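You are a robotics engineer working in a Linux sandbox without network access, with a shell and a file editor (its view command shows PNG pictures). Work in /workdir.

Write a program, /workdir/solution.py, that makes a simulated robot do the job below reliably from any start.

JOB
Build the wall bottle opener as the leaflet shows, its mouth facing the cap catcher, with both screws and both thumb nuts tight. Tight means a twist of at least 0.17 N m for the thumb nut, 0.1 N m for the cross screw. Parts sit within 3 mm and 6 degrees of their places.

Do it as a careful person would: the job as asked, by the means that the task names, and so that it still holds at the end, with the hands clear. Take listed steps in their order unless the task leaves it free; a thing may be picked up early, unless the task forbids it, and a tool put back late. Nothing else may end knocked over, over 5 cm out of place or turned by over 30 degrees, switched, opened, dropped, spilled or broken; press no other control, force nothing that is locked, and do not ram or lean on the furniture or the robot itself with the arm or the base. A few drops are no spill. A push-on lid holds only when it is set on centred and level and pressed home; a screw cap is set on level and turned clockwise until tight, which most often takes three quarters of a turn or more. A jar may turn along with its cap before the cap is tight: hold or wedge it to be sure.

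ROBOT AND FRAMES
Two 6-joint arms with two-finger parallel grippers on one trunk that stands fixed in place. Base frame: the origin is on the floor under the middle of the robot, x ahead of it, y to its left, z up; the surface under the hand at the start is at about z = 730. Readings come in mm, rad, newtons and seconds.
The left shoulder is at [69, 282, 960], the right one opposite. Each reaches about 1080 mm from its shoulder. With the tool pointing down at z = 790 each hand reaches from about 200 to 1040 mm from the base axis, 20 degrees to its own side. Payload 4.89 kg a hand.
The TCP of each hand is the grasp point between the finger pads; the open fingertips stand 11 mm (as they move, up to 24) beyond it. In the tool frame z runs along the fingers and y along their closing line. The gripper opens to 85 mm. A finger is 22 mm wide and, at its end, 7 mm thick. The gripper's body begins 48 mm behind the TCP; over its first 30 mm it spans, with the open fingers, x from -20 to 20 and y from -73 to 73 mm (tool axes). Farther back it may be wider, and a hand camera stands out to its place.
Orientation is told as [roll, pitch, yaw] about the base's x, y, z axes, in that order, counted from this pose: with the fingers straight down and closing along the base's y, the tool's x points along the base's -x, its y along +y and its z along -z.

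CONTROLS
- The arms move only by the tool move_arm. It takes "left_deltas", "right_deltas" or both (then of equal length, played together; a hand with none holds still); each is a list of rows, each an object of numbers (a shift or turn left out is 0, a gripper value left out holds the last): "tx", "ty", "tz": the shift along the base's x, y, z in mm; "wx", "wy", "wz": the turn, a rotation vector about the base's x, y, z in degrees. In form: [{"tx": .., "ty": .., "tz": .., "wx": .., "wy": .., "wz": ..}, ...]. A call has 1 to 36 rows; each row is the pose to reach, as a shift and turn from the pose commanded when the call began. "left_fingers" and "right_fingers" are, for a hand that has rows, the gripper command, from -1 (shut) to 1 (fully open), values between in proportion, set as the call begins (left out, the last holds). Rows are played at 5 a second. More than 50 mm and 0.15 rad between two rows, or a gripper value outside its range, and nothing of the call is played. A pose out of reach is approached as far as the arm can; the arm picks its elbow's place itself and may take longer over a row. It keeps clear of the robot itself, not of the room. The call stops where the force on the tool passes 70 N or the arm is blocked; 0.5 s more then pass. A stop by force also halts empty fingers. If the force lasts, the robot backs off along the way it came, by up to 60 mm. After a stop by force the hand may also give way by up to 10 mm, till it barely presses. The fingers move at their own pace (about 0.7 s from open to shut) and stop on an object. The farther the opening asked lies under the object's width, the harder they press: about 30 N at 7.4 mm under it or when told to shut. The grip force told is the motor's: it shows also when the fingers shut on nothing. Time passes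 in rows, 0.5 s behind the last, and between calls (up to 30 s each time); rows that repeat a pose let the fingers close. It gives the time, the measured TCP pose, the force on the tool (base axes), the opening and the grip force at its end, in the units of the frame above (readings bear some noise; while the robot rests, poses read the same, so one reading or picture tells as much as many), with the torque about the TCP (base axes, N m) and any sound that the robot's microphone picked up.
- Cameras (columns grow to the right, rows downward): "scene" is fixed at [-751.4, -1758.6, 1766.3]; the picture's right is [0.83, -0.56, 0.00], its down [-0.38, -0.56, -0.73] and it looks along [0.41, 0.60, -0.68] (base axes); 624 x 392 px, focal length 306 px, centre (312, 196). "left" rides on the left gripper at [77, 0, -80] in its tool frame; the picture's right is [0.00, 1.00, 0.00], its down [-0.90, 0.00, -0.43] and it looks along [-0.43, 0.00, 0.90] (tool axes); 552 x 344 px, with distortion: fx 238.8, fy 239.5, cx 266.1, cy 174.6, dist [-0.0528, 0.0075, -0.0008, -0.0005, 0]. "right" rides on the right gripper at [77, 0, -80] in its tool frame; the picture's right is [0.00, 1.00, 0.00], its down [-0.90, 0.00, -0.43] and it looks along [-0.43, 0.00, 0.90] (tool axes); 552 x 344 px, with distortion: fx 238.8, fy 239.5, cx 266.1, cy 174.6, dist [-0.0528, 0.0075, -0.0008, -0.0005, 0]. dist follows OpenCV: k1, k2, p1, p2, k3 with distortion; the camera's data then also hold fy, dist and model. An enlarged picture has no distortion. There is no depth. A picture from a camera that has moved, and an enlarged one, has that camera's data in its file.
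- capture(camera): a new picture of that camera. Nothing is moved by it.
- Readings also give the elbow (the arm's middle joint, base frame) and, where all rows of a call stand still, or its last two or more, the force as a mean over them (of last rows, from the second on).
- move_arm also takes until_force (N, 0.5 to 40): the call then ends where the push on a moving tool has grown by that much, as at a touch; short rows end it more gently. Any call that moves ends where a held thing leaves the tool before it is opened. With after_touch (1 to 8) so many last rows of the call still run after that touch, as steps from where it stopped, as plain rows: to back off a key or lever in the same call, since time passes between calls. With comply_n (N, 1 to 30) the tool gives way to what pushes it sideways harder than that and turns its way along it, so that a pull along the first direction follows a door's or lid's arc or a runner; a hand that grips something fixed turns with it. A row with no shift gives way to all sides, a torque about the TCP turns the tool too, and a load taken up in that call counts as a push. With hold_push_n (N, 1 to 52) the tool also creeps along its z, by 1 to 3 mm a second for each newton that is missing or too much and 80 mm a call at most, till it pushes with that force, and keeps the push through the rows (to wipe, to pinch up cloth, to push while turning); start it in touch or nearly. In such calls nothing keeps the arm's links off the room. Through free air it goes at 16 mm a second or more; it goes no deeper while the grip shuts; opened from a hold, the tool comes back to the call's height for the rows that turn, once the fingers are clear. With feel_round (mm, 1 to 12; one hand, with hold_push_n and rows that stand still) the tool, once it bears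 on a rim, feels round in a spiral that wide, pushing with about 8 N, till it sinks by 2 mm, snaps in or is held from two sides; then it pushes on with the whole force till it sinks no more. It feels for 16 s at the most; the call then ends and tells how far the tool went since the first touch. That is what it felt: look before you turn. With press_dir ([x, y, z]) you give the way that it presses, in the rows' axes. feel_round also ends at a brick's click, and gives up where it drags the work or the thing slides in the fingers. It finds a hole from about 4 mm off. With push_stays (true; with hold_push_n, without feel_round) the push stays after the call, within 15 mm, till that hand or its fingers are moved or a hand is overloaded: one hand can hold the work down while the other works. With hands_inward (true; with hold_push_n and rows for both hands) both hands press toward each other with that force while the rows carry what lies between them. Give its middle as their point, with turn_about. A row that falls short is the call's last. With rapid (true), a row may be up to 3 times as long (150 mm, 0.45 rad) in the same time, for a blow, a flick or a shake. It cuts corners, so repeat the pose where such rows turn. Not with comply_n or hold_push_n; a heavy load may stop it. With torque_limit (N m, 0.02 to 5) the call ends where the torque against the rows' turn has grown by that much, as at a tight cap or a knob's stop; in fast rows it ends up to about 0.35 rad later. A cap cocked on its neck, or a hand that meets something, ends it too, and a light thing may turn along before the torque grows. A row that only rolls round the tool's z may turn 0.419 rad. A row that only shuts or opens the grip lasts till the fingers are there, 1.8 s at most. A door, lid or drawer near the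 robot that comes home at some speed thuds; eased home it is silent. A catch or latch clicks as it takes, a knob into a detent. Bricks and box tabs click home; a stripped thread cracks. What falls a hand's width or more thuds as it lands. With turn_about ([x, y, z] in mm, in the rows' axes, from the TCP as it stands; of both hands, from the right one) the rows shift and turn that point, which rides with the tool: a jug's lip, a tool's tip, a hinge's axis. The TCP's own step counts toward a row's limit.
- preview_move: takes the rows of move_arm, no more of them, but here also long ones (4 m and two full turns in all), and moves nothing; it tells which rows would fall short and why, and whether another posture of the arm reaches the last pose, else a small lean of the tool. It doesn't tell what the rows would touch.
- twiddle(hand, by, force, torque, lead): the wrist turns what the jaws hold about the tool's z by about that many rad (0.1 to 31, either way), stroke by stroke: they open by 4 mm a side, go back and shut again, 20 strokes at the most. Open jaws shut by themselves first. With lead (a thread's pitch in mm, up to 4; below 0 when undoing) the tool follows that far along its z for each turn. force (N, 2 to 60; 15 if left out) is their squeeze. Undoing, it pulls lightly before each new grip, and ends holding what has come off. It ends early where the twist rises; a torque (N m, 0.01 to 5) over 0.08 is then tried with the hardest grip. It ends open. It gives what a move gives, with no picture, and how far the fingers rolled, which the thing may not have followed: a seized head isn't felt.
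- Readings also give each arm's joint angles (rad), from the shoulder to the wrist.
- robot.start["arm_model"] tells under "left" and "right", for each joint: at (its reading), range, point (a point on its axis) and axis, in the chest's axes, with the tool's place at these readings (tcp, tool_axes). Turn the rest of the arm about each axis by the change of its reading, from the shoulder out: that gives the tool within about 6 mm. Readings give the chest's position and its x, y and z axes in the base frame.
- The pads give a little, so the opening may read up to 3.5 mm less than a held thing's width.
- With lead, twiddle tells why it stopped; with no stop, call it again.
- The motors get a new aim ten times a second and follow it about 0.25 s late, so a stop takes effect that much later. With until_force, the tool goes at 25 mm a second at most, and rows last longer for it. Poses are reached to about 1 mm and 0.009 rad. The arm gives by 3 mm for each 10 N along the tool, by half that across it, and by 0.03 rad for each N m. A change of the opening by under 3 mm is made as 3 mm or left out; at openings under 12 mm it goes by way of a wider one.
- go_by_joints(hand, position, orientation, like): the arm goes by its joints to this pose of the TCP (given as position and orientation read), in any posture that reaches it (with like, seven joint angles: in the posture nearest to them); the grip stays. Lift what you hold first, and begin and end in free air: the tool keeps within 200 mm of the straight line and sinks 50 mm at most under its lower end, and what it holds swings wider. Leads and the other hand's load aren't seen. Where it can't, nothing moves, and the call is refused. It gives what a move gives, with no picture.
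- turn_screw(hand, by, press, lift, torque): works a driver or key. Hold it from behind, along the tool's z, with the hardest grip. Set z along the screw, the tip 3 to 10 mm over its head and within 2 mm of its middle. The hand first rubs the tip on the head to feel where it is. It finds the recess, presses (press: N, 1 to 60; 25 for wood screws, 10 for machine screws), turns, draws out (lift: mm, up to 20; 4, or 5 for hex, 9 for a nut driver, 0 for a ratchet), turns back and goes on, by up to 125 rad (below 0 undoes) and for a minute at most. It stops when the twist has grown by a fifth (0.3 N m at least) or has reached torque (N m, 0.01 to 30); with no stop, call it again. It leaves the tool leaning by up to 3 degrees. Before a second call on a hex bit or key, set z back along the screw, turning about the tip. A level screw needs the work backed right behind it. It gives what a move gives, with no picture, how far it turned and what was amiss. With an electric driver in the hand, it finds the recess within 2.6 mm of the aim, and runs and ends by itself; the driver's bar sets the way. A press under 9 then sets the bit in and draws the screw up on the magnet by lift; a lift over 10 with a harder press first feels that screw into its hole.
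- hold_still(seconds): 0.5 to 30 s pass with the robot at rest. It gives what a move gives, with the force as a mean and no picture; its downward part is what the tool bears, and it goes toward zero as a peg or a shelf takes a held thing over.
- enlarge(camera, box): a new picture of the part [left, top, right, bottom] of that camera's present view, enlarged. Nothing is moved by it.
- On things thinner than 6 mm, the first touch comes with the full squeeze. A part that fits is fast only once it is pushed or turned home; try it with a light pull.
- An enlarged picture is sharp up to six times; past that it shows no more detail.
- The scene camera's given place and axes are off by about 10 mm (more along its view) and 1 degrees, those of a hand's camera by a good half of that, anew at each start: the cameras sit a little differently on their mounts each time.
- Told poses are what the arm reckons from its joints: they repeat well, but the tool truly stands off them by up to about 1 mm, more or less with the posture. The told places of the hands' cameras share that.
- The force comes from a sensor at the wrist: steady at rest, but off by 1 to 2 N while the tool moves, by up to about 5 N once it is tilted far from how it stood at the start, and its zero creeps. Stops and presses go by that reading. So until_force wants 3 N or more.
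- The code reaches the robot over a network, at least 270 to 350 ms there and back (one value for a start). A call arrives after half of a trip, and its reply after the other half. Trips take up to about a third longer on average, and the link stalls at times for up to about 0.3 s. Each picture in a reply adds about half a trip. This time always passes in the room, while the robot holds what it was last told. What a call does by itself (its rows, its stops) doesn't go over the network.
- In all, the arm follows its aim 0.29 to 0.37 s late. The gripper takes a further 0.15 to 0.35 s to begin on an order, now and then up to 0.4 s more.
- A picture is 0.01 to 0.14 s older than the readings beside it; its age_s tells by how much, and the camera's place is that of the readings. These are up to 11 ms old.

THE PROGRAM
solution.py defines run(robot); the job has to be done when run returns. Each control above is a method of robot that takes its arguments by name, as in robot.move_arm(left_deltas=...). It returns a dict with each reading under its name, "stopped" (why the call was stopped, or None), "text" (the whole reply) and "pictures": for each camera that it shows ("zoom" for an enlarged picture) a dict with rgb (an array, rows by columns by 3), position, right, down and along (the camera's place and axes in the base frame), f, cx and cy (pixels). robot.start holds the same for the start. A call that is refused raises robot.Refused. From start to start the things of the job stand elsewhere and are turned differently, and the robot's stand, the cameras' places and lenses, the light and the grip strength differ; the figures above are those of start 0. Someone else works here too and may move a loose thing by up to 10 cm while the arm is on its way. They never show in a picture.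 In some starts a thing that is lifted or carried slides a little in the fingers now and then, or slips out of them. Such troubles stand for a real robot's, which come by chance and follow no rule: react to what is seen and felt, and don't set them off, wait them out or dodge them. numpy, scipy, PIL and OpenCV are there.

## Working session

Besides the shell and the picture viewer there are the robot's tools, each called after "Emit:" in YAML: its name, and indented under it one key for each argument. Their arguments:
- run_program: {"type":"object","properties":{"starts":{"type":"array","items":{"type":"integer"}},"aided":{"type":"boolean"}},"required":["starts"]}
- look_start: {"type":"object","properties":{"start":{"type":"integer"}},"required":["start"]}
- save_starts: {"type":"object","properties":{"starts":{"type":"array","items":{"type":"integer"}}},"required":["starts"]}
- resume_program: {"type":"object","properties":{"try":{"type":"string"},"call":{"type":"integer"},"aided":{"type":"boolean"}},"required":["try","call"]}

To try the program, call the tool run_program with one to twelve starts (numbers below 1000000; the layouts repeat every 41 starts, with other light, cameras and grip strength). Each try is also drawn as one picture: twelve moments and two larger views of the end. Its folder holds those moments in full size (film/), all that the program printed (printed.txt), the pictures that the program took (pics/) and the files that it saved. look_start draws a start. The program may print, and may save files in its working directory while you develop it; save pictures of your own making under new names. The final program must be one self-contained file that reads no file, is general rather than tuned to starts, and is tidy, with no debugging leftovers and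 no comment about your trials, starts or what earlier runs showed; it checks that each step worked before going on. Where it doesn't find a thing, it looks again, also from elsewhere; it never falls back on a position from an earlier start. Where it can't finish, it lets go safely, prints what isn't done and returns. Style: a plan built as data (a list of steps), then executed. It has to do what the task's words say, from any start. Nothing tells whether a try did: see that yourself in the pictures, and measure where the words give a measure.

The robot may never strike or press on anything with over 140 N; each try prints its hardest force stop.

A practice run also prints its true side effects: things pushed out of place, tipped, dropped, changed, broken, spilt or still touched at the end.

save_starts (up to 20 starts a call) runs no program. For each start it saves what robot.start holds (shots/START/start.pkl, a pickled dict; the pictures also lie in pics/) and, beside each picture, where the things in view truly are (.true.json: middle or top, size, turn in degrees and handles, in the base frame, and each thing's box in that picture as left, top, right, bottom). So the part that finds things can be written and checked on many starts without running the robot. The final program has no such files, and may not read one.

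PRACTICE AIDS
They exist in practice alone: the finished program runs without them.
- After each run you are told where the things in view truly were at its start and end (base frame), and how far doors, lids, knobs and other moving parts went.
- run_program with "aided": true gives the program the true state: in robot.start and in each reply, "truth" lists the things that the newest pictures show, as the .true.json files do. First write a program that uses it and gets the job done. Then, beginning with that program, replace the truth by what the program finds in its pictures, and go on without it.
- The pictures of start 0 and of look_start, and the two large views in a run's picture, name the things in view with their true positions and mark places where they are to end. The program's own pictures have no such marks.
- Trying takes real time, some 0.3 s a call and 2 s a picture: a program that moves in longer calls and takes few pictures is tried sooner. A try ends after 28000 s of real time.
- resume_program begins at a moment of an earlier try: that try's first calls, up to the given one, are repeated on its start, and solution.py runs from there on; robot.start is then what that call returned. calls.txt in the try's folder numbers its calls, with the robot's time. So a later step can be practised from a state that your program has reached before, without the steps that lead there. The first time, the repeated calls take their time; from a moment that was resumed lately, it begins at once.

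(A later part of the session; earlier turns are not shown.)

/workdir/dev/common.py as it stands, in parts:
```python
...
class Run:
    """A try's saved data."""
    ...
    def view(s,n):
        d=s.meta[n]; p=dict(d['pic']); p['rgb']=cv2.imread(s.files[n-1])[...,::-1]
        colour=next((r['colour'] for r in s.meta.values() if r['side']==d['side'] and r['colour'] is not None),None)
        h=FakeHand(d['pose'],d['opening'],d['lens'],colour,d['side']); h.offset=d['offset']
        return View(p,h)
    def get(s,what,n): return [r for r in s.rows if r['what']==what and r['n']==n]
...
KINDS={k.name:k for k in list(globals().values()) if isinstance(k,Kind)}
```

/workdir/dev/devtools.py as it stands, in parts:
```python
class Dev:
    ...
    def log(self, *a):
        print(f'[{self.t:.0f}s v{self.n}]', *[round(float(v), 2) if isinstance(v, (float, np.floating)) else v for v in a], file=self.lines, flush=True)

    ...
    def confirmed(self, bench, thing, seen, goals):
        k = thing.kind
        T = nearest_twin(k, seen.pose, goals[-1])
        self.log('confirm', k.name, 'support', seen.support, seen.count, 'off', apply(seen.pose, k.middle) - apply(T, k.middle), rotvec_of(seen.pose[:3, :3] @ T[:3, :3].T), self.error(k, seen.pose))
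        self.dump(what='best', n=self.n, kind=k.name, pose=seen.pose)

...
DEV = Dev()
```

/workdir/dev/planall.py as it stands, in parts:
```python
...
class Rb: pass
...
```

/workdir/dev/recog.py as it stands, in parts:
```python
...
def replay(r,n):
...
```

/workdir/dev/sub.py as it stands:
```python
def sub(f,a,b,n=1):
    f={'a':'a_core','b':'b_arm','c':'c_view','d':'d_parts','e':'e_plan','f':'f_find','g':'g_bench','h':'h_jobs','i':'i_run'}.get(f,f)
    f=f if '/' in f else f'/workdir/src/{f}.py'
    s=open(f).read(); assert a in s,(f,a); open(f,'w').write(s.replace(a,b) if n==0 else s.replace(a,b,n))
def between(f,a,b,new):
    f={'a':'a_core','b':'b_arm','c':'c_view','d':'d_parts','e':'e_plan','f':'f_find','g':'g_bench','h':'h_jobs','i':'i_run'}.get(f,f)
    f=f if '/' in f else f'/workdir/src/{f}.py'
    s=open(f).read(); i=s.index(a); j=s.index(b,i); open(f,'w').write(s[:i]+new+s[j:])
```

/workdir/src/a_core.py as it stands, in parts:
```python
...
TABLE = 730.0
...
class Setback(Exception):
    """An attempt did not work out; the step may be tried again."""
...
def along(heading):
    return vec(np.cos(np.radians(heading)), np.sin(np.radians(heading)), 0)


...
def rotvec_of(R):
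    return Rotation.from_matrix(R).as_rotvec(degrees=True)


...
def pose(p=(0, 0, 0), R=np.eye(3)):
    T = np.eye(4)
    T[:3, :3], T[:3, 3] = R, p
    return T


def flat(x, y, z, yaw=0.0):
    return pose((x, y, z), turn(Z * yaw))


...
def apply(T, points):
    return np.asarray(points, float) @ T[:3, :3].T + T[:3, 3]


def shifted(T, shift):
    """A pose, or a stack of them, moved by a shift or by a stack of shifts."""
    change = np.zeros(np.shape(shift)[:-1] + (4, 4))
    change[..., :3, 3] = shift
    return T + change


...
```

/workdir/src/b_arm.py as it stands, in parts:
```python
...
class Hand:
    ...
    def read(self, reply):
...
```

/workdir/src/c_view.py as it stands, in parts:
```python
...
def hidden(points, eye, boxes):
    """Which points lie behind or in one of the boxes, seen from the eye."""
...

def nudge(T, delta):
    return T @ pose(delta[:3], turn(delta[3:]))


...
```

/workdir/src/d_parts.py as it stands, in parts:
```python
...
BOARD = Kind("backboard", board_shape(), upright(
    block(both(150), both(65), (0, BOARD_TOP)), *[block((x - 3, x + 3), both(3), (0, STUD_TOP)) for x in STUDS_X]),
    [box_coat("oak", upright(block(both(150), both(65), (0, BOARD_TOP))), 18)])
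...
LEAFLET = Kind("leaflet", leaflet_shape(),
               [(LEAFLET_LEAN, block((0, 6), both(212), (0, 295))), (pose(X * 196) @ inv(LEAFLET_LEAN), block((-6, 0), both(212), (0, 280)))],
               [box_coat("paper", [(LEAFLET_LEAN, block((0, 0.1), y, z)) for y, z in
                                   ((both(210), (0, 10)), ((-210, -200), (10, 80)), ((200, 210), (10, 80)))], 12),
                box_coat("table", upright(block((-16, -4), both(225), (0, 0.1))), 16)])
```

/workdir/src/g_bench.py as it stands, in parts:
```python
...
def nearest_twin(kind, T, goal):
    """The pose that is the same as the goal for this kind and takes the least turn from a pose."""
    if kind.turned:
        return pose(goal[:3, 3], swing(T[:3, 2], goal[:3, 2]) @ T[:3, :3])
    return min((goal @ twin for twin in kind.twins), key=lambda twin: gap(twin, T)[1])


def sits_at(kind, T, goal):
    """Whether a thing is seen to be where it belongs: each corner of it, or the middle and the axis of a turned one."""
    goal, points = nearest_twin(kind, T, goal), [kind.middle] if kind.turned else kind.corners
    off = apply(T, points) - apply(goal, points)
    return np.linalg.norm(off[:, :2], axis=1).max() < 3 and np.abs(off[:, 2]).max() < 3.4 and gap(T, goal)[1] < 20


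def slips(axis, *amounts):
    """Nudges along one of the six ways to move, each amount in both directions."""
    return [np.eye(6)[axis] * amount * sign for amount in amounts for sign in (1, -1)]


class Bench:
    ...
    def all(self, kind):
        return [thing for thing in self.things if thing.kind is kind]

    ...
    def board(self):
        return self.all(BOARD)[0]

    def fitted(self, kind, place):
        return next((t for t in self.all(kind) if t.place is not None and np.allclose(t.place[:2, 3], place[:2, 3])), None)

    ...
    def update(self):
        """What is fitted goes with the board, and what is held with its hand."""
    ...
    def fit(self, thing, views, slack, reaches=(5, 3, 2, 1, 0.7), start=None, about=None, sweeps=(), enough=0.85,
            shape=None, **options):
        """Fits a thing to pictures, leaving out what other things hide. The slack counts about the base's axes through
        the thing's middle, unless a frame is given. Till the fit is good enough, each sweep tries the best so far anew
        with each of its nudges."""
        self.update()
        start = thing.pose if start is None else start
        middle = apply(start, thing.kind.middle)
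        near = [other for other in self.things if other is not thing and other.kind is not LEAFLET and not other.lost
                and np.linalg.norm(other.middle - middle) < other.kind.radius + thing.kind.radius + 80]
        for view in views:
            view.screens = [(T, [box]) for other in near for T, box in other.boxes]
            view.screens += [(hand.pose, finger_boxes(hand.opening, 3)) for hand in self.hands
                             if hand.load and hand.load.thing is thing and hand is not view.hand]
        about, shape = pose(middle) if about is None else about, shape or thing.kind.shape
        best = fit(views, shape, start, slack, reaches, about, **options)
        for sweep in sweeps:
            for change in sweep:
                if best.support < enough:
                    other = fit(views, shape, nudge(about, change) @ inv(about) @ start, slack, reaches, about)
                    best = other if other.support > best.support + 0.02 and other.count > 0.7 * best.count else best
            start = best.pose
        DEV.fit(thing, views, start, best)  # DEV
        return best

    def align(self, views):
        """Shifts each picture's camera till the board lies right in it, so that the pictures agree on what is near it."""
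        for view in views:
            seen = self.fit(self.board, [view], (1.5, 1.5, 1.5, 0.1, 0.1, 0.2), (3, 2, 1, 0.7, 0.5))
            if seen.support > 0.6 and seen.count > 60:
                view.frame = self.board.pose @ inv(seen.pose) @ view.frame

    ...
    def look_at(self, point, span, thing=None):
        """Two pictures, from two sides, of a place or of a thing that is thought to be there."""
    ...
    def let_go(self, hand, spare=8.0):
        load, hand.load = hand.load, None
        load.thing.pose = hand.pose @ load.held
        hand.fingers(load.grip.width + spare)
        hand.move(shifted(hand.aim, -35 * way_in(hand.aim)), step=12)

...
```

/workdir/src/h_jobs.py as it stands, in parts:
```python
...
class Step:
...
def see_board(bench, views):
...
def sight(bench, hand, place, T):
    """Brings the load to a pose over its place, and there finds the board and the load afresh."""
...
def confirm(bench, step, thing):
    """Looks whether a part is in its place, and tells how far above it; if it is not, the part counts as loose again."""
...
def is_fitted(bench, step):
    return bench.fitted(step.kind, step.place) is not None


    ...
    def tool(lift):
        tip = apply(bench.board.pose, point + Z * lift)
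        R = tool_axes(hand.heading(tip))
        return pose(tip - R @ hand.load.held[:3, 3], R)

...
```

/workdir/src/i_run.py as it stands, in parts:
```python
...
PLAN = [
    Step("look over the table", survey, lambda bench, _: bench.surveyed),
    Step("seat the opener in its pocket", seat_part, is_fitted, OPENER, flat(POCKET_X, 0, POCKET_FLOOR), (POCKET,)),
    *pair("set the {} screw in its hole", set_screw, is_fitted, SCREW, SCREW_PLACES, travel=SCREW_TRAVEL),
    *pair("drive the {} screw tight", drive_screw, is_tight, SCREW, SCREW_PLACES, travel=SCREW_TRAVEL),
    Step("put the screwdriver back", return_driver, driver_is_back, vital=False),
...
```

View /workdir/pics/a.png

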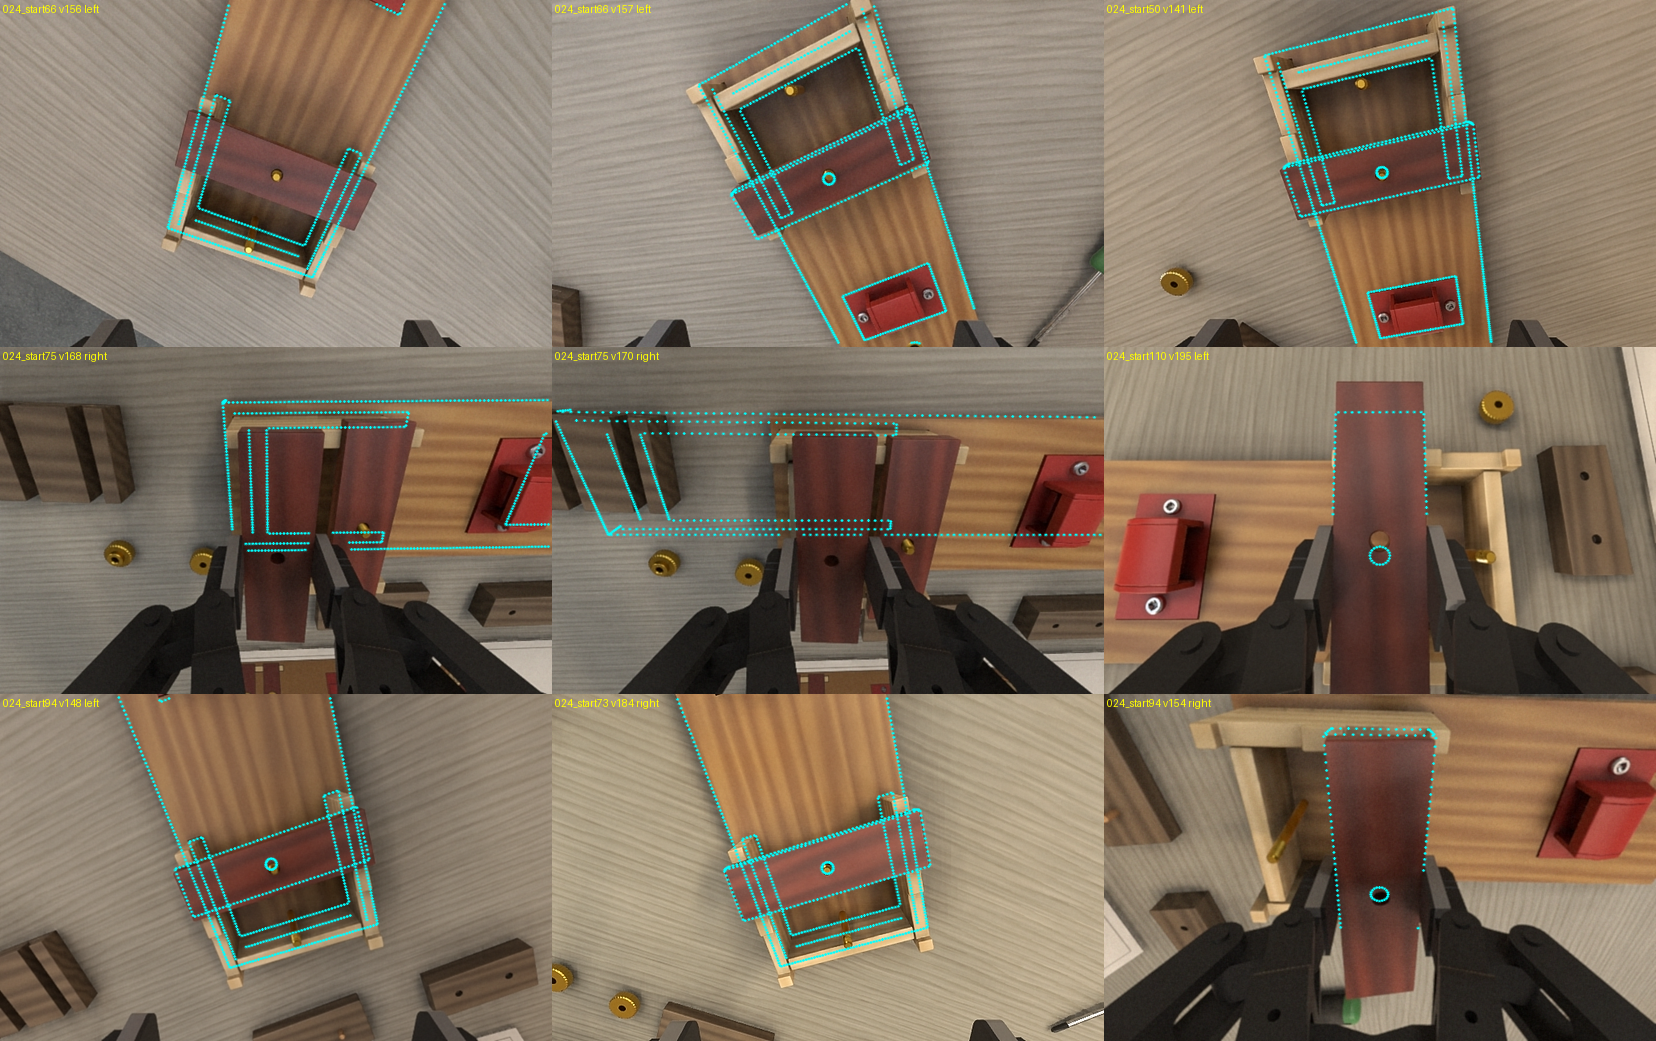

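```bash
cd /workdir && cat src/e_plan.py src/f_find.py
```

```text
# ---------------------------------------------------------------------------------------------------------------------
# Room for the arm, and the choice of grips
# ---------------------------------------------------------------------------------------------------------------------

MAP_CORNER, MAP_SIZE = vec(300, -800), (1000, 1600)


@dataclass(eq=False)
class Thing:
    """Its place, in the board's frame, is set once it is fitted, and its home is where the robot first took it from. Of a
    lost thing the pose is only where it last was."""
    kind: Kind
    pose: np.ndarray
    place: np.ndarray = None
    home: np.ndarray = None
    lost: bool = False
    tight: bool = False

    @property
    def middle(self):
        return apply(self.pose, self.kind.middle)

    @property
    def boxes(self):
        return [(self.pose @ T, box) for T, box in self.kind.bulk]


FINGER = np.r_[skin(block(both(11), (0, 7), (-7, 0)), 5), skin(block(both(11), (0, 14), (-38, -7)), 6)]
KNUCKLE = np.r_[skin(block(both(14), (0, 26), (-52, -39)), 13), skin(block(both(20), (0, 30), (-72, -58)), 14)]
BODY = np.concatenate(
    [skin(box, 18) for box in (block(both(20), both(68), (-98, -66)), block((-57, -30), both(18), (-125, -83)),
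                               block((60, 99), both(14), (-118, -83)))]
    + [[39 * along(a) + z * Z for a in range(0, 360, 24) for z in range(-205, -99, 21)]])
BALL = 48 * unit(np.array([p for p in itertools.product((-1, 0, 1), (-1, 0, 1), (-1, 0)) if any(p)], float))


def carried(poses, points):
    return points @ np.swapaxes(poses[:, :3, :3], 1, 2) + poses[:, None, :3, 3]


class Relief:
    """The height of everything on the table, mm by mm."""

    def __init__(self, things):
        self.heights = np.full(MAP_SIZE, TABLE, np.float32)
        self.widened = {0: self.heights}
        for thing in things:
            for T, box in thing.boxes:
                self.add(T, box)

    def add(self, T, box):
        corners = apply(T, corners_of(box))[:, :2] - MAP_CORNER
        low, high = (np.clip(c, 0, MAP_SIZE).astype(int) for c in (corners.min(0), corners.max(0) + 2))
        x, y = np.mgrid[low[0]:high[0], low[1]:high[1]]
        feet = apply(inv(T), np.stack([x + MAP_CORNER[0], y + MAP_CORNER[1], 0 * x], -1))
        up = np.where(np.abs(T[2, :3]) < 1e-9, 1e-9, T[2, :3])
        a, b = (box[0] - feet) / up, (box[1] - feet) / up
        bottom, top = np.minimum(a, b).max(-1), np.maximum(a, b).min(-1)
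        self.heights[x, y] = np.maximum(self.heights[x, y], np.where(top >= bottom, top, 0))

    def at(self, points, margin=0):
        """The greatest height within a margin of each point."""
        if margin not in self.widened:
            self.widened[margin] = cv2.dilate(
                self.heights, cv2.getStructuringElement(cv2.MORPH_ELLIPSE, (2 * margin + 1,) * 2))
        cells = np.clip(np.round(points[..., :2] - MAP_CORNER), 0, np.subtract(MAP_SIZE, 1)).astype(int)
        return self.widened[margin][cells[..., 0], cells[..., 1]]

    def above(self, points, margin):
        return (points[..., 2] - self.at(points, margin)).min(-1)

    def room(self, hand, poses, width, opening, margin=1):
        """How far the hand could sink from each pose while its fingers are anywhere from a width to an opening."""
        def pair(points, span):
            points = points + vec(0, span / 2, fingertip(width))
            return np.r_[points, points * vec(1, -1, 1)]
        fingers = np.concatenate([pair(FINGER, span) for span in np.linspace(width, opening, 2 + int(opening - width) // 16)])
        if len(poses) == 0:
            return np.zeros(0)
        middle, ahead, link = hand.wrist(poses)
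        elbow_side = hand.sign * np.cross(Z, ahead)
        joints = np.stack([middle, middle - 50 * link] + [middle - 105 * link + s * elbow_side for s in (0, 45, 90, 135)], 1)
        return np.min([self.above(carried(poses, fingers), margin),
                       self.above(carried(poses, np.r_[pair(KNUCKLE, opening), BODY]), 8) - 4,
                       self.above((joints[:, :, None] + BALL).reshape(len(poses), -1, 3), 20) - 15], axis=0)

    def shows(self, point, eye):
        path = point + np.outer(np.arange(4, 200, 2), unit(eye - point))
        return self.above(path, 0) > 0


def way_in(tool):
    """The way that the fingers come down on a thing: as steeply as they can without moving along their closing line."""
    closing = tool[..., :3, 1]
    return unit(closing * closing[..., 2:] - Z)


def failures(poses, shunned):
    """How many of the shunned tool poses are much the same as each of these."""
    return sum(np.abs((poses - tool)[..., :3, :] * (40, 40, 40, 1)).max((-1, -2)) < 8 for tool in shunned)


def holds(relief, hand, T, kind, grips, hardness=1.0, leeway=0.0, shunned=()):
    """For each grip, the best tool pose for a thing at this pose, and its cost; that is infinite if none will do.
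    Shunned tool poses have failed before."""
    poses = T @ np.array(kind.twins)[:, None] @ np.array([grip.tool for grip in grips])
    widths, skew = np.array([grip.width for grip in grips]), np.abs(poses[..., 2, 1])
    usable = (skew < (0.3 if kind.turned else 0.8)) & (poses[..., 2, 2] < -0.4)
    usable[usable] = hand.reaches(poses[usable], -leeway) & hand.reaches(shifted(poses[usable], Z * 70), -leeway)
    costs = np.full(usable.shape, np.inf)
    for width in set(widths[usable.any(0)]):
        chosen = usable & (widths == width)
        chosen[chosen] = relief.room(hand, poses[chosen], width, width + 6) > 0.3 - leeway
        for back in (12, 30):
            askew = chosen & (skew > 0.3)
            chosen[askew] = relief.room(hand, shifted(poses[askew], -back * way_in(poses[askew])), width, width + 6) > 0
        tools = poses[chosen]
        costs[chosen] = (hardness * (np.degrees(np.arccos(np.clip(-tools[:, 2, 2], -1, 1))) / 45) ** 2 + 10 * skew[chosen]
                         + 0.8 * (relief.room(hand, tools, width, width + 9, margin=3) < 0)
                         + 0.5 * ~hand.reaches(tools, 25) + 0.4 * (hand.roll(tools) / 170) ** 2)
    costs += 2 * failures(poses, shunned)
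    best = costs.argmin(0), np.arange(len(grips))
    return costs[best] + [grip.cost / 2 for grip in grips], poses[best]


def hold_costs(relief, hands, T, kind, **options):
    costs, poses = zip(*[holds(relief, hand, T, kind, kind.grips, **options) for hand in hands])
    return np.array(costs), np.array(poses)


@dataclass
class Leg:
    """One carry: by this hand in this grip, from a tool pose to a stop on the table or, with no stop, to its goal."""
    hand: Hand
    grip: Grip
    tool: np.ndarray
    stop: np.ndarray


def next_leg(relief, hands, thing, finish, stops, shunned=()):
    """The first carry of the cheapest way to get a thing into a grip for its job, or None. Finish is what the job costs
    with each hand in each grip. Stops are pairs of the pose in which it is let go and the pose in which it then lies."""
    kind, stop_cost = thing.kind, 2.5
    first, tools = hold_costs(relief, hands, thing.pose, kind, shunned=shunned)
    options = [(first + finish, None)]
    if np.isfinite(first.min()) and (first + finish).min() > first.min() + finish.min() + stop_cost:
        arrive = np.array([hold_costs(relief, hands, T, kind)[0] for T, _ in stops])
        leave = np.array([costs if T is then else hold_costs(relief, hands, then, kind)[0]
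                          for costs, (T, then) in zip(arrive, stops)])
        onward, between = (leave + finish).min((1, 2)), (leave[:, None] + arrive[None]).min((2, 3))
        for _ in range(2):
            onward = np.minimum(onward, (between + onward + stop_cost).min(1))
        options += [(first + costs + stop_cost + rest, T) for (T, _), costs, rest in zip(stops, arrive, onward)]
    costs, stop = min(options, key=lambda option: option[0].min())
    h, g = np.unravel_index(costs.argmin(), costs.shape)
    return Leg(hands[h], kind.grips[g], tools[h, g], stop) if np.isfinite(costs.min()) else None


def rake(relief, others, hand, thing, anchor, distance):
    """A way to draw a point of a thing toward a hand with shut fingers: its cost, the tool's pose behind the thing and
    its shift. Others is the relief without the thing."""
    floor = others.at(thing.middle)
    outward, options = heading_of(anchor - hand.base), [(np.inf, None, None)]
    for aside, lean, yaw in itertools.product((0, -30, 30, -60, 60, -90, 90), (0, 12, 24, 36, 45), (0, 90, -90)):
        way, R = -along(outward + aside), tool_axes(outward + aside + yaw, lean, outward)
        lowest = ((corners_of(block(both(11), both(7), (0, fingertip(0))))) @ R[2]).min()
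        start = pose(np.r_[(anchor - fingertip(0) * R[:, 2])[:2], floor + 1.5 - lowest], R)
        behind = shifted(start[None], -np.outer(np.arange(6, thing.kind.radius + 40, 3), way))
        clear = relief.room(hand, behind, 0, 0, margin=3) > 0.5
        start = behind[clear.argmax()]
        path = shifted(start[None], np.outer(np.arange(0, distance + 12, 4), way))
        if (clear.any() and anchor[0] + way[0] * distance > 480 and hand.reaches(path).all() and hand.reaches(shifted(start, Z * 70))
                and others.room(hand, path, 0, 0).min() > 0.5):
            options.append(((lean / 30) ** 2 + (aside / 45) ** 2 + (yaw == 0) / 3, start, way * (distance + 5)))
    return min(options, key=lambda option: option[0])


# ---------------------------------------------------------------------------------------------------------------------
# Finding things by their colours and outlines
# ---------------------------------------------------------------------------------------------------------------------

ALIKE = {"oak": {"maple"}, "steel": {"black"}}
DICE = np.random.default_rng(0)


@dataclass
class Guess:
    """A pose, the net area in the right colour that it covers, what share of its outline that is, which of the kind's rests
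    it is, if any, and the pictures that show it."""
    pose: np.ndarray
    area: float
    fill: float
    rest: int
    views: list


class Search:
    """What some pictures say for and against a kind of thing, apart from the things that are known to be there."""

    def __init__(self, kind, views, known):
        self.kind, self.views, self.known = kind, views, known
        materials = {coat.material for coat in kind.coats}
        materials = materials.union(*[ALIKE.get(material, ()) for material in materials])
        alike = [thing for thing in known if thing.kind is not RACK and materials & {coat.material for coat in thing.kind.coats}
                 or thing.kind is LEAFLET or thing.kind is RACK and "walnut" in materials]
        self.maps = {}
        for view in views:
            blind = view.outline([box for thing in alike for box in thing.boxes], 5 if kind is SCREW else 2)
            blind |= view.outline([(view.tool, box) for box in view.finger_boxes], 1)
            seen = (~blind).astype(np.float32)
            boxes = [box for thing in known for box in thing.boxes]
            doubt, covered = np.where(view.outline(boxes), np.float32(-0.25), np.float32(-1)), view.outline(boxes, -2)
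            self.maps[view] = [np.dstack([np.maximum(2 * view.share(coat.material, covered) - 1, doubt) * seen, seen])
                               for coat in kind.coats]

    def patches(self, relief, low, high):
        """Parts of a stretch of the table that show the kind's colour, each as points on what lies there."""
        step = np.clip(self.kind.radius / 8, 1.5, 5)
        x, y = np.mgrid[low[0]:high[0]:step, low[1]:high[1]:step]
        floor = np.dstack([x, y, relief.at(np.dstack([x, y]))])
        height = np.median(apply(self.kind.lying(turn(self.kind.rests[0]), 0, 0, 0), self.kind.coats[0].points)[:, 2])
        total = sum((sample(self.maps[view][0], view.project(floor + Z * height)) for view in self.views), 0 * floor[..., :2])
        shows = (total[..., 0] > -0.2 * total[..., 1]) & (total[..., 1] > 0.5)
        labels, _ = ndimage.label(ndimage.binary_opening(shows, np.ones((2, 2))))
        sizes = np.bincount(labels.ravel())[1:]
        least = 0.02 * np.linalg.norm(self.kind.coats[0].areas, axis=1).sum() / step ** 2
        return [floor[labels == i + 1] for i in np.argsort(-sizes)[:12] if sizes[i] > least]

    def likeness(self, poses, views):
        """For each pose, the area of the right colour less that of a wrong one, and the area that is seen."""
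        total = np.zeros((len(poses), 2))
        for i, coat in enumerate(self.kind.coats):
            points, areas = carried(poses, coat.points), coat.areas @ np.swapaxes(poses[:, :3, :3], 1, 2)
            for view in views:
                facing = np.maximum(dot(unit(view.eye - points), areas), 0)
                total += (facing[..., None] * sample(self.maps[view][i], view.project(points))).sum(1)
        return total.T / len(views)

    def cover(self, T, views):
        """The same for one pose, as that area and its share of what is seen. A loose part is gone over pixel by pixel."""
        if not self.kind.grips:
            area, seen = self.likeness(T[None], views)[:, 0]
            return area, area / max(seen, 1)
        total, foot = np.zeros(2), np.r_[apply(T, self.kind.middle)[:2], TABLE]
        for view in views:
            inside = view.outline([(T @ frame, box) for frame, box in self.kind.bulk])
            total += np.max([layer[inside] for layer in self.maps[view]], axis=0).sum(0) / view.scale(foot) ** 2
        return total[0] / len(views), total[0] / max(total[1], 1)

    def climb(self, poses, views, spread):
        """Moves each pose by ever smaller random steps to where it covers the most of its colour."""
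        for shrink in 0.75 ** np.arange(10):
            steps = DICE.normal(size=(len(poses), 16, 6)) * spread * shrink * (DICE.random((len(poses), 16, 6)) < 0.6)
            steps[:, 0] = 0
            trials = np.repeat(poses[:, None], 16, 1)
            middles = trials[..., :3, :3] @ self.kind.middle + trials[..., :3, 3]
            trials[..., :3, :3] = turn(steps[..., 3:].reshape(-1, 3)).reshape(-1, 16, 3, 3) @ trials[..., :3, :3]
            trials[..., :3, 3] = middles + steps[..., :3] - trials[..., :3, :3] @ self.kind.middle
            scores = self.likeness(trials.reshape(-1, 4, 4), views)[0].reshape(-1, 16)
            poses = trials[np.arange(len(poses)), scores.argmax(1)]
        return poses

    def seeds(self, patch, rest, views):
        """The best few of many poses in one rest that are strewn over a patch, each turned another way."""
        kind = self.kind
        yaws = [0] if kind.spins(rest) else (-3, 0, 3) if kind is LEAFLET else range(0, 360, 15)
        poses = np.array([kind.lying(turn(Z * yaw) @ turn(rest), 0, 0, 0) for yaw in yaws])[np.arange(480) % len(yaws)]
        poses[:, :2, 3] = -poses[:, :2, :3] @ kind.coats[0].points.mean(0)
        poses[:, :3, 3] += patch[DICE.integers(len(patch), size=len(poses))]
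        poses, chosen = poses[np.argsort(-self.likeness(poses, views)[0])], []
        while len(poses) and len(chosen) < 3:
            chosen.append(poses[0])
            for twin in kind.twins[:1] if kind.turned else kind.twins:
                poses = poses[dot(poses[:, :3, :3], (chosen[-1] @ twin)[:3, :3]).sum(1) < 2.5]
        return chosen

    def guesses(self, relief, low, high, loose):
        """For each patch in a stretch of the table, the poses that would explain it; the best come first. A loose thing
        may also lean on others."""
        found, radius = [], self.kind.radius
        spread = vec(radius / 5, radius / 5, 0, 0, 0, 2 if self.kind is LEAFLET else 10)
        for patch in self.patches(relief, low, high):
            probes, centre = patch[None, ::len(patch) // 50 + 1] + Z * 5, patch.mean(0)
            shown = {view: sample(self.maps[view][0], view.project(probes))[0, :, 1].mean() for view in self.views}
            views = sorted((view for view in shown if shown[view] > 0.1), key=lambda v: -shown[v] ** 2 * v.scale(centre))[:4]
            if views:
                rests, poses = zip(*[(i, T) for i, rest in enumerate(self.kind.rests) for T in self.seeds(patch, rest, views)])
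                guesses = [Guess(T, *self.cover(T, views), rest, views) for rest, T in zip(rests, self.climb(np.array(poses), views, spread))]
                if loose:
                    poses = np.array([guess.pose for guess in sorted(guesses, key=lambda guess: -guess.area)[:6]])
                    poses = self.climb(poses, views, spread + vec(0, 0, radius / 8, 12, 12, 0))
                    guesses += [Guess(T, *self.cover(T, views), None, views) for T in poses]
                found.append(sorted(guesses, key=lambda guess: -guess.area))
        return sorted(found, key=lambda guesses: -guesses[0].area)
```

```bash
cd /workdir && python3 - <<'EOF'
exec(open('/workdir/dev/sub.py').read())
sub('c','''def nudge(T, delta):''','''class Assembly:
    """The edges of things that are fitted together, as far as they do not hide each other. Members are pairs of a kind and
    its place."""

    def __init__(self, members):
        self.members = members

    def edges(self, eye):
        shown = []
        for kind, place in self.members:
            points, tangents = kind.shape.edges(apply(inv(place), eye))
            points, tangents = apply(place, points), tangents @ place[:3, :3].T
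            covered = np.zeros(len(points), bool)
            for other, back in ((other, inv(T)) for other, T in self.members if T is not place):
                covered |= hidden(apply(back, points), apply(back, eye), [box for _, box in other.bulk])
            shown.append((points[~covered], tangents[~covered]))
        return map(np.concatenate, zip(*shown))


def nudge(T, delta):''')
sub('g','''        middle = apply(start, thing.kind.middle)
        near = [other for other in self.things if other is not thing and other.kind is not LEAFLET and not other.lost
''','''        middle, parts = apply(start, thing.kind.middle), []
        if thing.kind is BOARD:
            parts = [other for other in self.things if other.place is not None and not other.kind.turned]
            shape = Assembly([(BOARD, pose())] + [(part.kind, part.place) for part in parts])
        near = [other for other in self.things if other not in (thing, *parts) and other.kind is not LEAFLET and not other.lost
''')
sub('g','''Fits a thing to pictures, leaving out what other things hide. The slack''','''Fits a thing to pictures, leaving out what other things hide; the board counts with the parts on it. The slack''')
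EOF
sed -n 1,30p dev/planall.py; cat dev/tconfirm.py
```

```text
exec(open('/workdir/dev/common.py').read()); os.chdir('/tmp'); exec(open('/workdir/dev/devtools.py').read()); os.chdir('/workdir')
import json
class Rb: pass
TR=pickle.load(open('dev/truth9.pkl','rb'))
def bench_of(k):
    r=Rb(); r.start=pickle.load(open(f'shots/{k}/start.pkl','rb'))
    b=Bench(r); DEV.truth={}
    for f in glob.glob(f'shots/{k}/pics/*.true.json'):
        tr=json.load(open(f)); DEV.note(dict(truth=tr if isinstance(tr,list) else tr['things']))
    DEV.note(dict(truth=TR.get(k,[]))); b.things=DEV.things()
    return b
def route(b,th,finish):
    """simulates fetch"""
    kind=th.kind; txt=''
    for _ in range(5):
        relief=b.relief(th); stops=b.stops(kind)
        leg=next_leg(relief,b.hands,th,finish(relief),stops)
        r=b.blocker(th,leg is None)
        if r: txt+=f'(aside {r.kind.name})'; r.pose=r.kind.lying(turn(r.kind.rests[0]),*b.free_spots(r.kind)[0]); continue
        if leg is None:
            axis=np.eye(3)[np.ptp(kind.corners,axis=0).argmax()]
            cost,start,shift=min((rake(b.relief(),relief,h,th,a,40) for a in apply(th.pose,kind.middle+np.outer((0,-.7,.7),axis)*kind.radius) for h in b.hands),key=lambda o:o[0])
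            if np.isinf(cost): return txt+f'FAIL{np.round(th.middle)}'
            txt+='(shove)'; th.pose=shifted(th.pose,shift-5*unit(shift)); continue
        a=angle_between(leg.tool[:3,2],-Z)
        txt+=f"{leg.hand.side[0]}{a:.0f}"+('' if leg.stop is None else '*')
        if leg.stop is None: return txt
        th.pose=next(t for s,t in stops if s is leg.stop)
    return txt+'LOOP'
def near(b,point,distance):
"""replays confirm on saved pictures"""
__name__='x'
import sys
args=sys.argv[1:]; sys.argv=['x']
exec(open('/workdir/dev/planall.py').read())
import re
rb=Rb(); rb.start=pickle.load(open('shots/0/start.pkl','rb'))
DEV.log=lambda *a:None
for d in sorted(sum((glob.glob('runs/'+a) for a in args),[])):
    r=Run(os.path.basename(d))
    for l in open(d+'/log.txt'):
        m=re.match(r'\[\d+s v(\d+)\] confirm (.*) support (\S+) \d+ off \[(.*?)\]',l)
        if not m: continue
        n=int(m[1]); kind=KINDS[m[2]]; things,st=r.things(n); b=Bench(rb); b.things=things
        b.board.pose=[x for x in r.get('best',n) if x['kind']=='backboard'][0]['pose']; b.update()
        old=[x for x in r.get('best',n) if x['kind']==m[2]][0]['pose']
        step=min((s for s in PLAN if s.kind is kind),key=lambda s:np.linalg.norm((b.board.pose@s.place-old)[:3,3]))
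        th=b.fitted(kind,step.place) or (things[st['index']] if 'index' in st and things[st['index']].kind is kind else next(t for t in b.all(kind) if t.place is None))
        th.place=shifted(step.place,Z*step.travel); th.pose=old
        views=[r.view(n-1),r.view(n)]; b.look_at=lambda *a:views; DEV.latest=r.meta[n]['truth'] or []
        out={}; DEV.confirmed=lambda bench,thing,seen,goals:out.update(seen=seen,goals=goals)
        try: confirm(b,step,th); ok=''
        except Setback: ok='FAIL'
        seen=out['seen']; T=nearest_twin(kind,seen.pose,out['goals'][-1])
        print(m[2].ljust(12),d[-8:],n,'old',m[4].split()[-1],'new',(apply(seen.pose,kind.middle)-apply(T,kind.middle)).round(1),rotvec_of(seen.pose[:3,:3]@T[:3,:3].T).round(1),round(seen.support,2),ok,flush=True)
```

```bash
cd /workdir && cat > dev/replay.py <<'EOF'
"""Helpers to rebuild the bench at a moment of a try."""
__name__='x'
import sys
args=sys.argv[1:]; sys.argv=['x']
exec(open('/workdir/dev/planall.py').read())
import re
rb=Rb(); rb.start=pickle.load(open('/workdir/shots/0/start.pkl','rb'))
DEV.log=lambda *a:None; DEV.dump=lambda **k:None
def runs_of(args): return [os.path.basename(d) for d in sorted(sum((glob.glob('/workdir/runs/'+a) for a in args),[]))]
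def true_board(r,n):
    for k in (n,n-1,n+1,n-2):
        t=[t for t in (r.meta.get(k,{}).get('truth') or []) if t['name']=='oak backboard']
        if t: return flat(*t[0]['centre'][:2],TABLE,t[0]['yaw']),t[0]['tilt']
    return None,None
def bench_at(r,n):
    things,st=r.things(n); b=Bench(rb); b.things=things; b.state=st
    T,_=true_board(r,n)
    if T is not None: b.board.pose=T
    b.update(); DEV.latest=r.meta[n]['truth'] or []
    return b
def lines(name,pattern):
    L=open(f'/workdir/runs/{name}/log.txt').read().split('\n')
    for i,l in enumerate(L):
        m=re.match(r'\[\d+s v(\d+)\]\s+'+pattern,l)
        if m: yield int(m[1]),m,L[i+1],l
EOF
cat > dev/tboard.py <<'EOF'
exec(open('/workdir/dev/replay.py').read())
rng=np.random.default_rng(0); out=[]
for name in runs_of(args[1:]):
    r=Run(name)
    for n,m,nxt,l in lines(name,r'board backboard support (\S+)'):
        T,tilt=true_board(r,n)
        if T is None or tilt: continue
        b=bench_at(r,n); st=b.state; fitted=sum(t.place is not None and not t.kind.turned for t in b.things)
        views=[r.view(n-1),r.view(n)] if 'confirm' in nxt else [r.view(n)]
        th=b.things[st['index']] if 'index' in st else None
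        for k in (n+1,n,n-1,n+2):
            best=[x for x in r.get('best',k) if x['kind'] not in ('backboard',)]
            if best:
                kind=KINDS[best[0]['kind']]; th=th if th and th.kind is kind else next((t for t in b.all(kind) if t.place is None),None)
                if th and th.place is None:
                    th.pose=best[0]['pose'] if 'confirm' in nxt or k not in r.meta or r.meta[k]['side']!=r.meta[n]['side'] else views[-1].tool@inv(r.view(k).tool)@best[0]['pose']
                    th.lost=False
                break
        if fitted<int(args[0]): continue
        old=r.get('best',n)[0]; eo=(inv(T)@old['pose'])[:3,3]
        row=[name[-3:],n,fitted,len(views),float(m[1]),eo]
        for d in (0,6):
            b.board.pose=T@flat(*(d*along(rng.random()*360)+rng.normal(size=3)*.4)[:2],0,rng.normal()*d/4); res={}
            DEV.seen=lambda tag,thing,seen:res.update(s=seen)
            t0=time.time(); ok=see_board(b,views); e=(inv(T)@res['s'].pose)[:3,3]
            row+=[res['s'].support,res['s'].count,e,time.time()-t0]
        out.append(row)
        if max(np.abs(row[8]).max(),np.abs(row[12]).max())>2.2 or row[6]<.62: print(*[round(v,2) if isinstance(v,float) else v.round(1) if isinstance(v,np.ndarray) else v for v in row],flush=True)
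for f in range(7):
    R=[o for o in out if o[2]==f]
    if R: print('fitted',f,len(R),'old sup',np.percentile([o[4] for o in R],[2,10,50]),'err',np.percentile([np.abs(o[5]).max() for o in R],[50,90,100]),'| new sup',np.percentile([o[6] for o in R],[2,10,50]),'err',np.percentile([np.abs(o[8]).max() for o in R],[50,90,100]),'off start',np.percentile([np.abs(o[12]).max() for o in R],[50,90,100]),'t',np.mean([o[9] for o in R]).round(2))
EOF
(python3 dev/tboard.py 3 '024_start[4-6]?' > /tmp/t1.txt 2>&1 &  python3 dev/tboard.py 3 '024_start[7-9]?' '024_start1??' > /tmp/t2.txt 2>&1; wait); cat /tmp/t1.txt /tmp/t2.txt | cut -c1-220
```

```text
t46 155 4 1 155.0 [ 1.1  0.3 -0. ] 0.79 858 [ 0.7 -0.3 -0.1] 0.81 0.48 842 [ 1.  -2.7  0.2] 0.78
t50 148 4 1 148.0 [-3.7 -3.5  1.1] 0.71 797 [-0.2 -0.6 -0.1] 0.84 0.39 856 [0.1 2.4 0.3] 0.84
t61 192 3 1 192.0 [-0.6  1.1 -0. ] 0.47 329 [ 0.4  1.1 -0.2] 0.71 0.48 334 [ 1.   1.1 -0.2] 0.71
t61 217 4 1 217.0 [ 0.4 -0.5 -0.2] 0.62 884 [ 0.4 -0.4 -0. ] 0.75 0.62 887 [ 0.4 -0.4 -0. ] 0.84
t61 276 6 2 276.0 [ 0.4 -0.8  0.3] 0.58 933 [ 0.6 -1.6 -0.4] 1.64 0.57 928 [ 0.6 -1.5 -0.4] 1.57
t67 151 3 1 151.0 [ 0.3 -0.1 -0.1] 0.61 578 [ 0.2 -0.1 -0.1] 0.51 0.61 578 [ 0.2 -0.1 -0.1] 0.52
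fitted 3 37 old sup [123.44 129.2  148.  ] err [ 0.91  3.9  14.16] | new sup [0.57 0.68 0.76] err [0.65 1.38 1.48] off start [0.64 1.37 1.48] t 0.72
fitted 4 26 old sup [137.  143.5 162. ] err [0.65 1.22 3.69] | new sup [0.63 0.67 0.76] err [0.54 0.72 0.83] off start [0.58 0.88 2.68] t 0.81
fitted 5 16 old sup [165.6 168.5 182.5] err [0.86 1.33 7.32] | new sup [0.65 0.66 0.79] err [0.7  1.12 1.16] off start [0.78 1.28 1.5 ] t 0.91
fitted 6 33 old sup [176.28 185.4  198.  ] err [ 0.77  3.1  11.51] | new sup [0.61 0.65 0.77] err [0.83 1.35 1.58] off start [0.89 1.28 1.64] t 0.94
110 131 3 1 131.0 [0.6 0.4 0.1] 0.55 634 [0.6 0.6 0.4] 0.81 0.43 654 [2.7 0.5 0.1] 0.8
110 216 4 2 216.0 [ 0.7  0.4 -0.1] 0.84 1528 [0.6 0.4 0.2] 1.73 0.49 1505 [8.4 0.5 0.2] 1.72
t75 265 5 1 265.0 [-9.7 -2.   0.4] 0.62 729 [-0.8 -1.2  0. ] 0.82 0.47 760 [-1.4 -2.8  0.2] 0.82
t94 134 3 1 134.0 [-0.5  0.9  0.6] 0.52 643 [0.8 0.9 0.3] 0.67 0.47 640 [ 0.4 -0.3  0.5] 0.66
t94 191 5 2 191.0 [ 0.5 -2.3  0.3] 0.79 1074 [ 0.1 -2.4  0.1] 1.37 0.79 1074 [ 0.1 -2.4  0.1] 1.4
t94 201 6 2 201.0 [-0.2 -1.2 -0.1] 0.6 1039 [-0.2 -1.3 -0.7] 1.44 0.6 1039 [-0.2 -1.3 -0.7] 1.42
fitted 3 19 old sup [126.72 128.8  147.  ] err [ 0.8   3.28 14.25] | new sup [0.53 0.61 0.76] err [0.66 0.95 1.08] off start [0.66 1.01 2.74] t 0.84
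fitted 4 25 old sup [143.96 150.   181.  ] err [ 0.74 10.85 13.56] | new sup [0.67 0.7  0.79] err [0.63 1.08 1.6 ] off start [0.69 1.5  8.41] t 0.95
fitted 5 25 old sup [166.96 176.4  227.  ] err [ 2.51 26.61 27.97] | new sup [0.64 0.69 0.74] err [0.78 1.17 2.37] off start [0.8  1.96 2.8 ] t 0.74
fitted 6 24 old sup [196.92 204.3  232.  ] err [ 1.05  4.17 21.54] | new sup [0.63 0.68 0.8 ] err [0.79 1.31 1.74] off start [0.79 1.31 1.77] t 1.0
```

```bash
cd /workdir && python3 - <<'EOF'
exec(open('/workdir/dev/sub.py').read())
between('h','def see_board(bench, views):','def sight(','''def see_board(bench, views):
    start = shifted(bench.board.pose, Z * (TABLE - bench.board.pose[2, 3]))
    seen = bench.fit(bench.board, views, (5, 5, 0.3, 0, 0, 3), start=start, about=start, enough=0.72,
                     sweeps=[slips(1, 3, 6, 12), slips(0, 3, 6, 12, 18, 24), slips(5, 2, 4) + slips(1, 3)])
    DEV.seen("board", bench.board, seen)  # DEV
    if seen.support > 0.45:
        bench.board.pose = seen.pose
    return seen.support > 0.45


''')
between('h','def confirm(bench, step, thing):','def is_fitted(','''def confirm(bench, step, thing):
    """Looks whether a part is in its place, and tells how far above it; if it is not, the part counts as loose again."""
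    bench.update()
    place, thing.place = thing.place, None
    views = bench.look_at(thing.middle, 2 * thing.kind.radius + 70)
    if not views:
        raise Setback(f"no hand can look at the {thing.kind.name}")
    if see_board(bench, views):
        bench.align(views)
    goals, reaches = step.goals(bench), (2, 1.5, 1, 0.6) if thing.kind.turned else (4, 3, 2, 1, 0.7)
    seen = max((bench.fit(thing, views, (2, 2, 2, 4, 4, 4), reaches, T) for T in goals), key=lambda f: f.support)
    DEV.confirmed(bench, thing, seen, goals)  # DEV
    thing.pose = seen.pose
    if seen.support < 0.3 or not any(sits_at(thing.kind, seen.pose, goal) for goal in goals):
        raise Setback(f"the {thing.kind.name} is not in its place")
    thing.place = place
    return (apply(seen.pose, thing.kind.middle) - apply(goals[-1], thing.kind.middle))[2]


def leave(bench, step, hand):
    thing = hand.load.thing
    bench.let_go(hand, 7)
    thing.place = shifted(step.place, Z * step.travel)
    confirm(bench, step, thing)


''')
EOF
cat > dev/tconfirm.py <<'EOF'
exec(open('/workdir/dev/replay.py').read())
out={}
for name in runs_of(args[1:]):
    r=Run(name)
    for n,m,nxt,l in lines(name,r'confirm (.*) support (\S+) \d+ off \[(.*?)\]'):
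        kind=KINDS[m[2]]
        if args[0]!='all' and kind.name.split()[0] not in args[0].split(','): continue
        b=bench_at(r,n); st=b.state; things=b.things
        old=[x for x in r.get('best',n) if x['kind']==kind.name][0]['pose']
        ts=[t for t in DEV.latest if DEV.NAMES.get(t['name']) is kind]
        step=min((s for s in PLAN if s.kind is kind),key=lambda s:np.linalg.norm((b.board.pose@s.place-old)[:3,3]))
        th=b.fitted(kind,step.place) or (things[st['index']] if 'index' in st and things[st['index']].kind is kind else next(t for t in b.all(kind) if t.place is None))
        th.place=shifted(step.place,Z*step.travel); th.pose=old; th.lost=False
        goal=apply(step.goals(b)[-1],kind.middle); t=min(ts,key=lambda t:np.linalg.norm(goal-t['centre'])) if ts else None
        views=[r.view(n-1),r.view(n)]; b.look_at=lambda *a:views
        res={}; DEV.confirmed=lambda bench,thing,seen,goals:res.update(seen=seen,goals=goals); DEV.seen=lambda tag,thing,seen:res.update(board=seen)
        try: confirm(b,step,th); ok=''
        except Setback: ok='FAIL'
        seen=res['seen']; T=nearest_twin(kind,seen.pose,res['goals'][-1]); off=apply(seen.pose,kind.middle)-apply(T,kind.middle); rot=rotvec_of(seen.pose[:3,:3]@T[:3,:3].T)
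        true=(t['centre']-goal).round() if t else None
        out.setdefault(kind.name,[]).append((seen.support,*np.abs(off-(0,0,true[2] if t else 0)),np.linalg.norm(rot)))
        if ok or 'SETBACK' in nxt or abs(off[2]-(true[2] if t else 0))>2.2:
            print(kind.name.ljust(12),name[-3:],n,'was',np.array(m[4].split(),float).round(1),'SB'*('SETBACK' in nxt),'| true',true,t and t['tilt'],'| new',off.round(1),rot.round(1),round(seen.support,2),'board',round(res['board'].support,2),ok,flush=True)
for k,v in out.items(): print(k,len(v),'support',np.percentile(np.array(v)[:,0],[0,10,50]),'|off| med',np.median(np.array(v)[:,1:],0),'p90',np.percentile(np.array(v)[:,1:],90,axis=0))
EOF
sed -i "s/m=re.match(r'\\\\\[\\\\d+s v(\\\\d+)\\\\\]\\\\s+'+pattern,l)/&/" dev/replay.py
(python3 dev/tconfirm.py all '024_start[4-6]?' > /tmp/t1.txt 2>&1 &  python3 dev/tconfirm.py all '024_start[7-9]?' '024_start1??' > /tmp/t2.txt 2>&1; wait); cat /tmp/t1.txt /tmp/t2.txt | sed -E 's/\[ +/[/g; s/ +/ /g; s/ \]/]/g'| cut -c1-220
```

```text
bottom panel t46 144 was [-4.6 4.2 7.6] SB | true [0. -0. -0.] 0 | new [0.1 -0.6 -0.4] [-0.5 0.8 -0.] 0.85 board 0.73 
opener t50 33 was [-0.1 0.6 2.3] | true [-1. 0. 0.] 0 | new [-0.1 0.6 2.3] [-0.6 0.8 -0.1] 0.79 board 0.99 
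slat t50 141 was [0.5 -0.5 -6.8] SB | true [-0. -0. 0.] 0 | new [-0. -0.5 0.3] [0.1 -0.6 0.7] 0.95 board 0.76 
screw t55 69 was [0.2 -0.6 3.4] | true [0. 0. 6.] 0 | new [0.1 -0.7 3.] [-3.8 -1.9 0.] 0.64 board 0.75 
thumb nut t55 193 was [-1.4 0.5 6.5] SB | true [-0. -1. -0.] 0 | new [-0.6 -0.1 0.5] [-0. -0.3 0.] 0.81 board 0.66 
thumb nut t55 198 was [7.9 -4.6 -0.2] SB | true [-0. -1. -0.] 0 | new [-0.6 -0.2 0.7] [-1.2 -0.7 0.] 0.86 board 0.77 
thumb nut t61 248 was [0.1 0.5 1.8] SB | true [-10. 4. 4.] 90 | new [0.7 0.7 4.2] [5. -2.6 0.] 0.28 board 0.73 FAIL
opener t66 33 was [-0.4 0.2 2.4] | true [-1. 0. 0.] 0 | new [-0.4 0.2 2.4] [-0.5 0.3 -0.1] 0.8 board 1.0 
screw t66 47 was [0.7 0.1 2.5] | true [-1. 1. 6.] 0 | new [0.8 0.1 2.] [1.8 -3.8 0.] 0.54 board 0.73 
screw t66 64 was [0. -0.8 3.9] | true [0. -0. 6.] 0 | new [0.3 -0.6 2.6] [-5.1 -0.6 -0.] 0.62 board 0.81 
slat t66 157 was [3.1 -0.9 0.3] SB | true [-0. 0. 0.] 0 | new [0.3 -0.1 0.2] [0.3 -0.3 0.6] 0.93 board 0.75 
slat t66 168 was [-2.3 -0.1 0.8] SB | true [-6. -2. 12.] 56 | new [-2.6 0. -1.9] [3.2 -4.8 0.5] 0.44 board 0.8 FAIL
bottom panel t67 137 was [-1. 1.8 1.9] SB | true [-0. -1. -0.] 0 | new [-0.3 -0.3 -0.7] [-0.5 0.6 -0.3] 0.93 board 0.86 
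opener 6 support [0.75 0.77 0.81] |off| med [0.44 0.25 1.63 1.] p90 [0.75 0.43 2.35 1.22]
screw 12 support [0.52 0.55 0.61] |off| med [0.38 0.61 1.11 7.27] p90 [0.88 0.99 3.34 10.46]
side panel 12 support [0.78 0.78 0.84] |off| med [0.28 0.26 0.28 0.63] p90 [0.6 0.47 0.88 1.05]
bottom panel 7 support [0.85 0.89 0.93] |off| med [0.28 0.51 0.16 0.54] p90 [0.75 0.8 0.54 0.87]
slat 13 support [0.44 0.86 0.92] |off| med [0.34 0.21 0.24 0.8] p90 [0.58 0.55 0.92 2.77]
thumb nut 12 support [0.28 0.63 0.75] |off| med [0.28 0.2 0.43 0.59] p90 [0.61 0.45 0.73 1.33]
screw 110 57 was [0.2 0. 4.] | true [-1. 1. 6.] 0 | new [0.6 -0.2 3.5] [1.2 -4.1 -0.] 0.55 board 0.68 
bottom panel 110 164 was [2.4 -0.4 3.3] SB | true [0. 0. -0.] 180 | new [-0. -0.1 0.5] [-0.5 -0.5 -0.] 0.88 board 0.79 
slat t73 184 was [-0.4 0. 3.1] SB | true [-0. 0. 3.] 5 | new [-0.4 0.2 3.3] [0.9 -4.7 0.2] 0.89 board 0.83 FAIL
screw t84 57 was [0.5 0.2 3.3] | true [0. 0. 6.] 0 | new [0.6 0.2 3.4] [0.6 -4.3 -0.] 0.54 board 0.77 
slat t94 148 was [-0.3 -2.1 -10.5] SB | true [0. -1. 0.] 0 | new [0.8 -0. -0.7] [-0.4 -0.3 0.3] 0.96 board 0.76 
thumb nut t94 217 was [-16.9 1.6 16.4] SB | true [-52. 5. -0.] 0 | new [0.1 0.2 2.5] [0.1 -1.2 -0.] 0.07 board 0.66 FAIL
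opener 6 support [0.72 0.73 0.76] |off| med [0.6 0.44 1.49 1.03] p90 [0.71 0.55 1.74 1.63]
screw 9 support [0.49 0.52 0.57] |off| med [0.31 0.48 0.97 8.93] p90 [0.66 0.82 2.53 9.63]
side panel 8 support [0.77 0.81 0.87] |off| med [0.26 0.35 0.7 0.34] p90 [0.62 0.61 1.3 0.68]
bottom panel 4 support [0.84 0.85 0.88] |off| med [0.25 0.34 0.39 0.63] p90 [0.42 0.49 0.55 0.77]
slat 10 support [0.87 0.89 0.92] |off| med [0.25 0.31 0.28 0.36] p90 [0.6 0.58 0.67 1.6]
thumb nut 8 support [0.07 0.4 0.69] |off| med [0.14 0.12 0.28 1.16] p90 [0.36 0.46 1.13 2.98]
```

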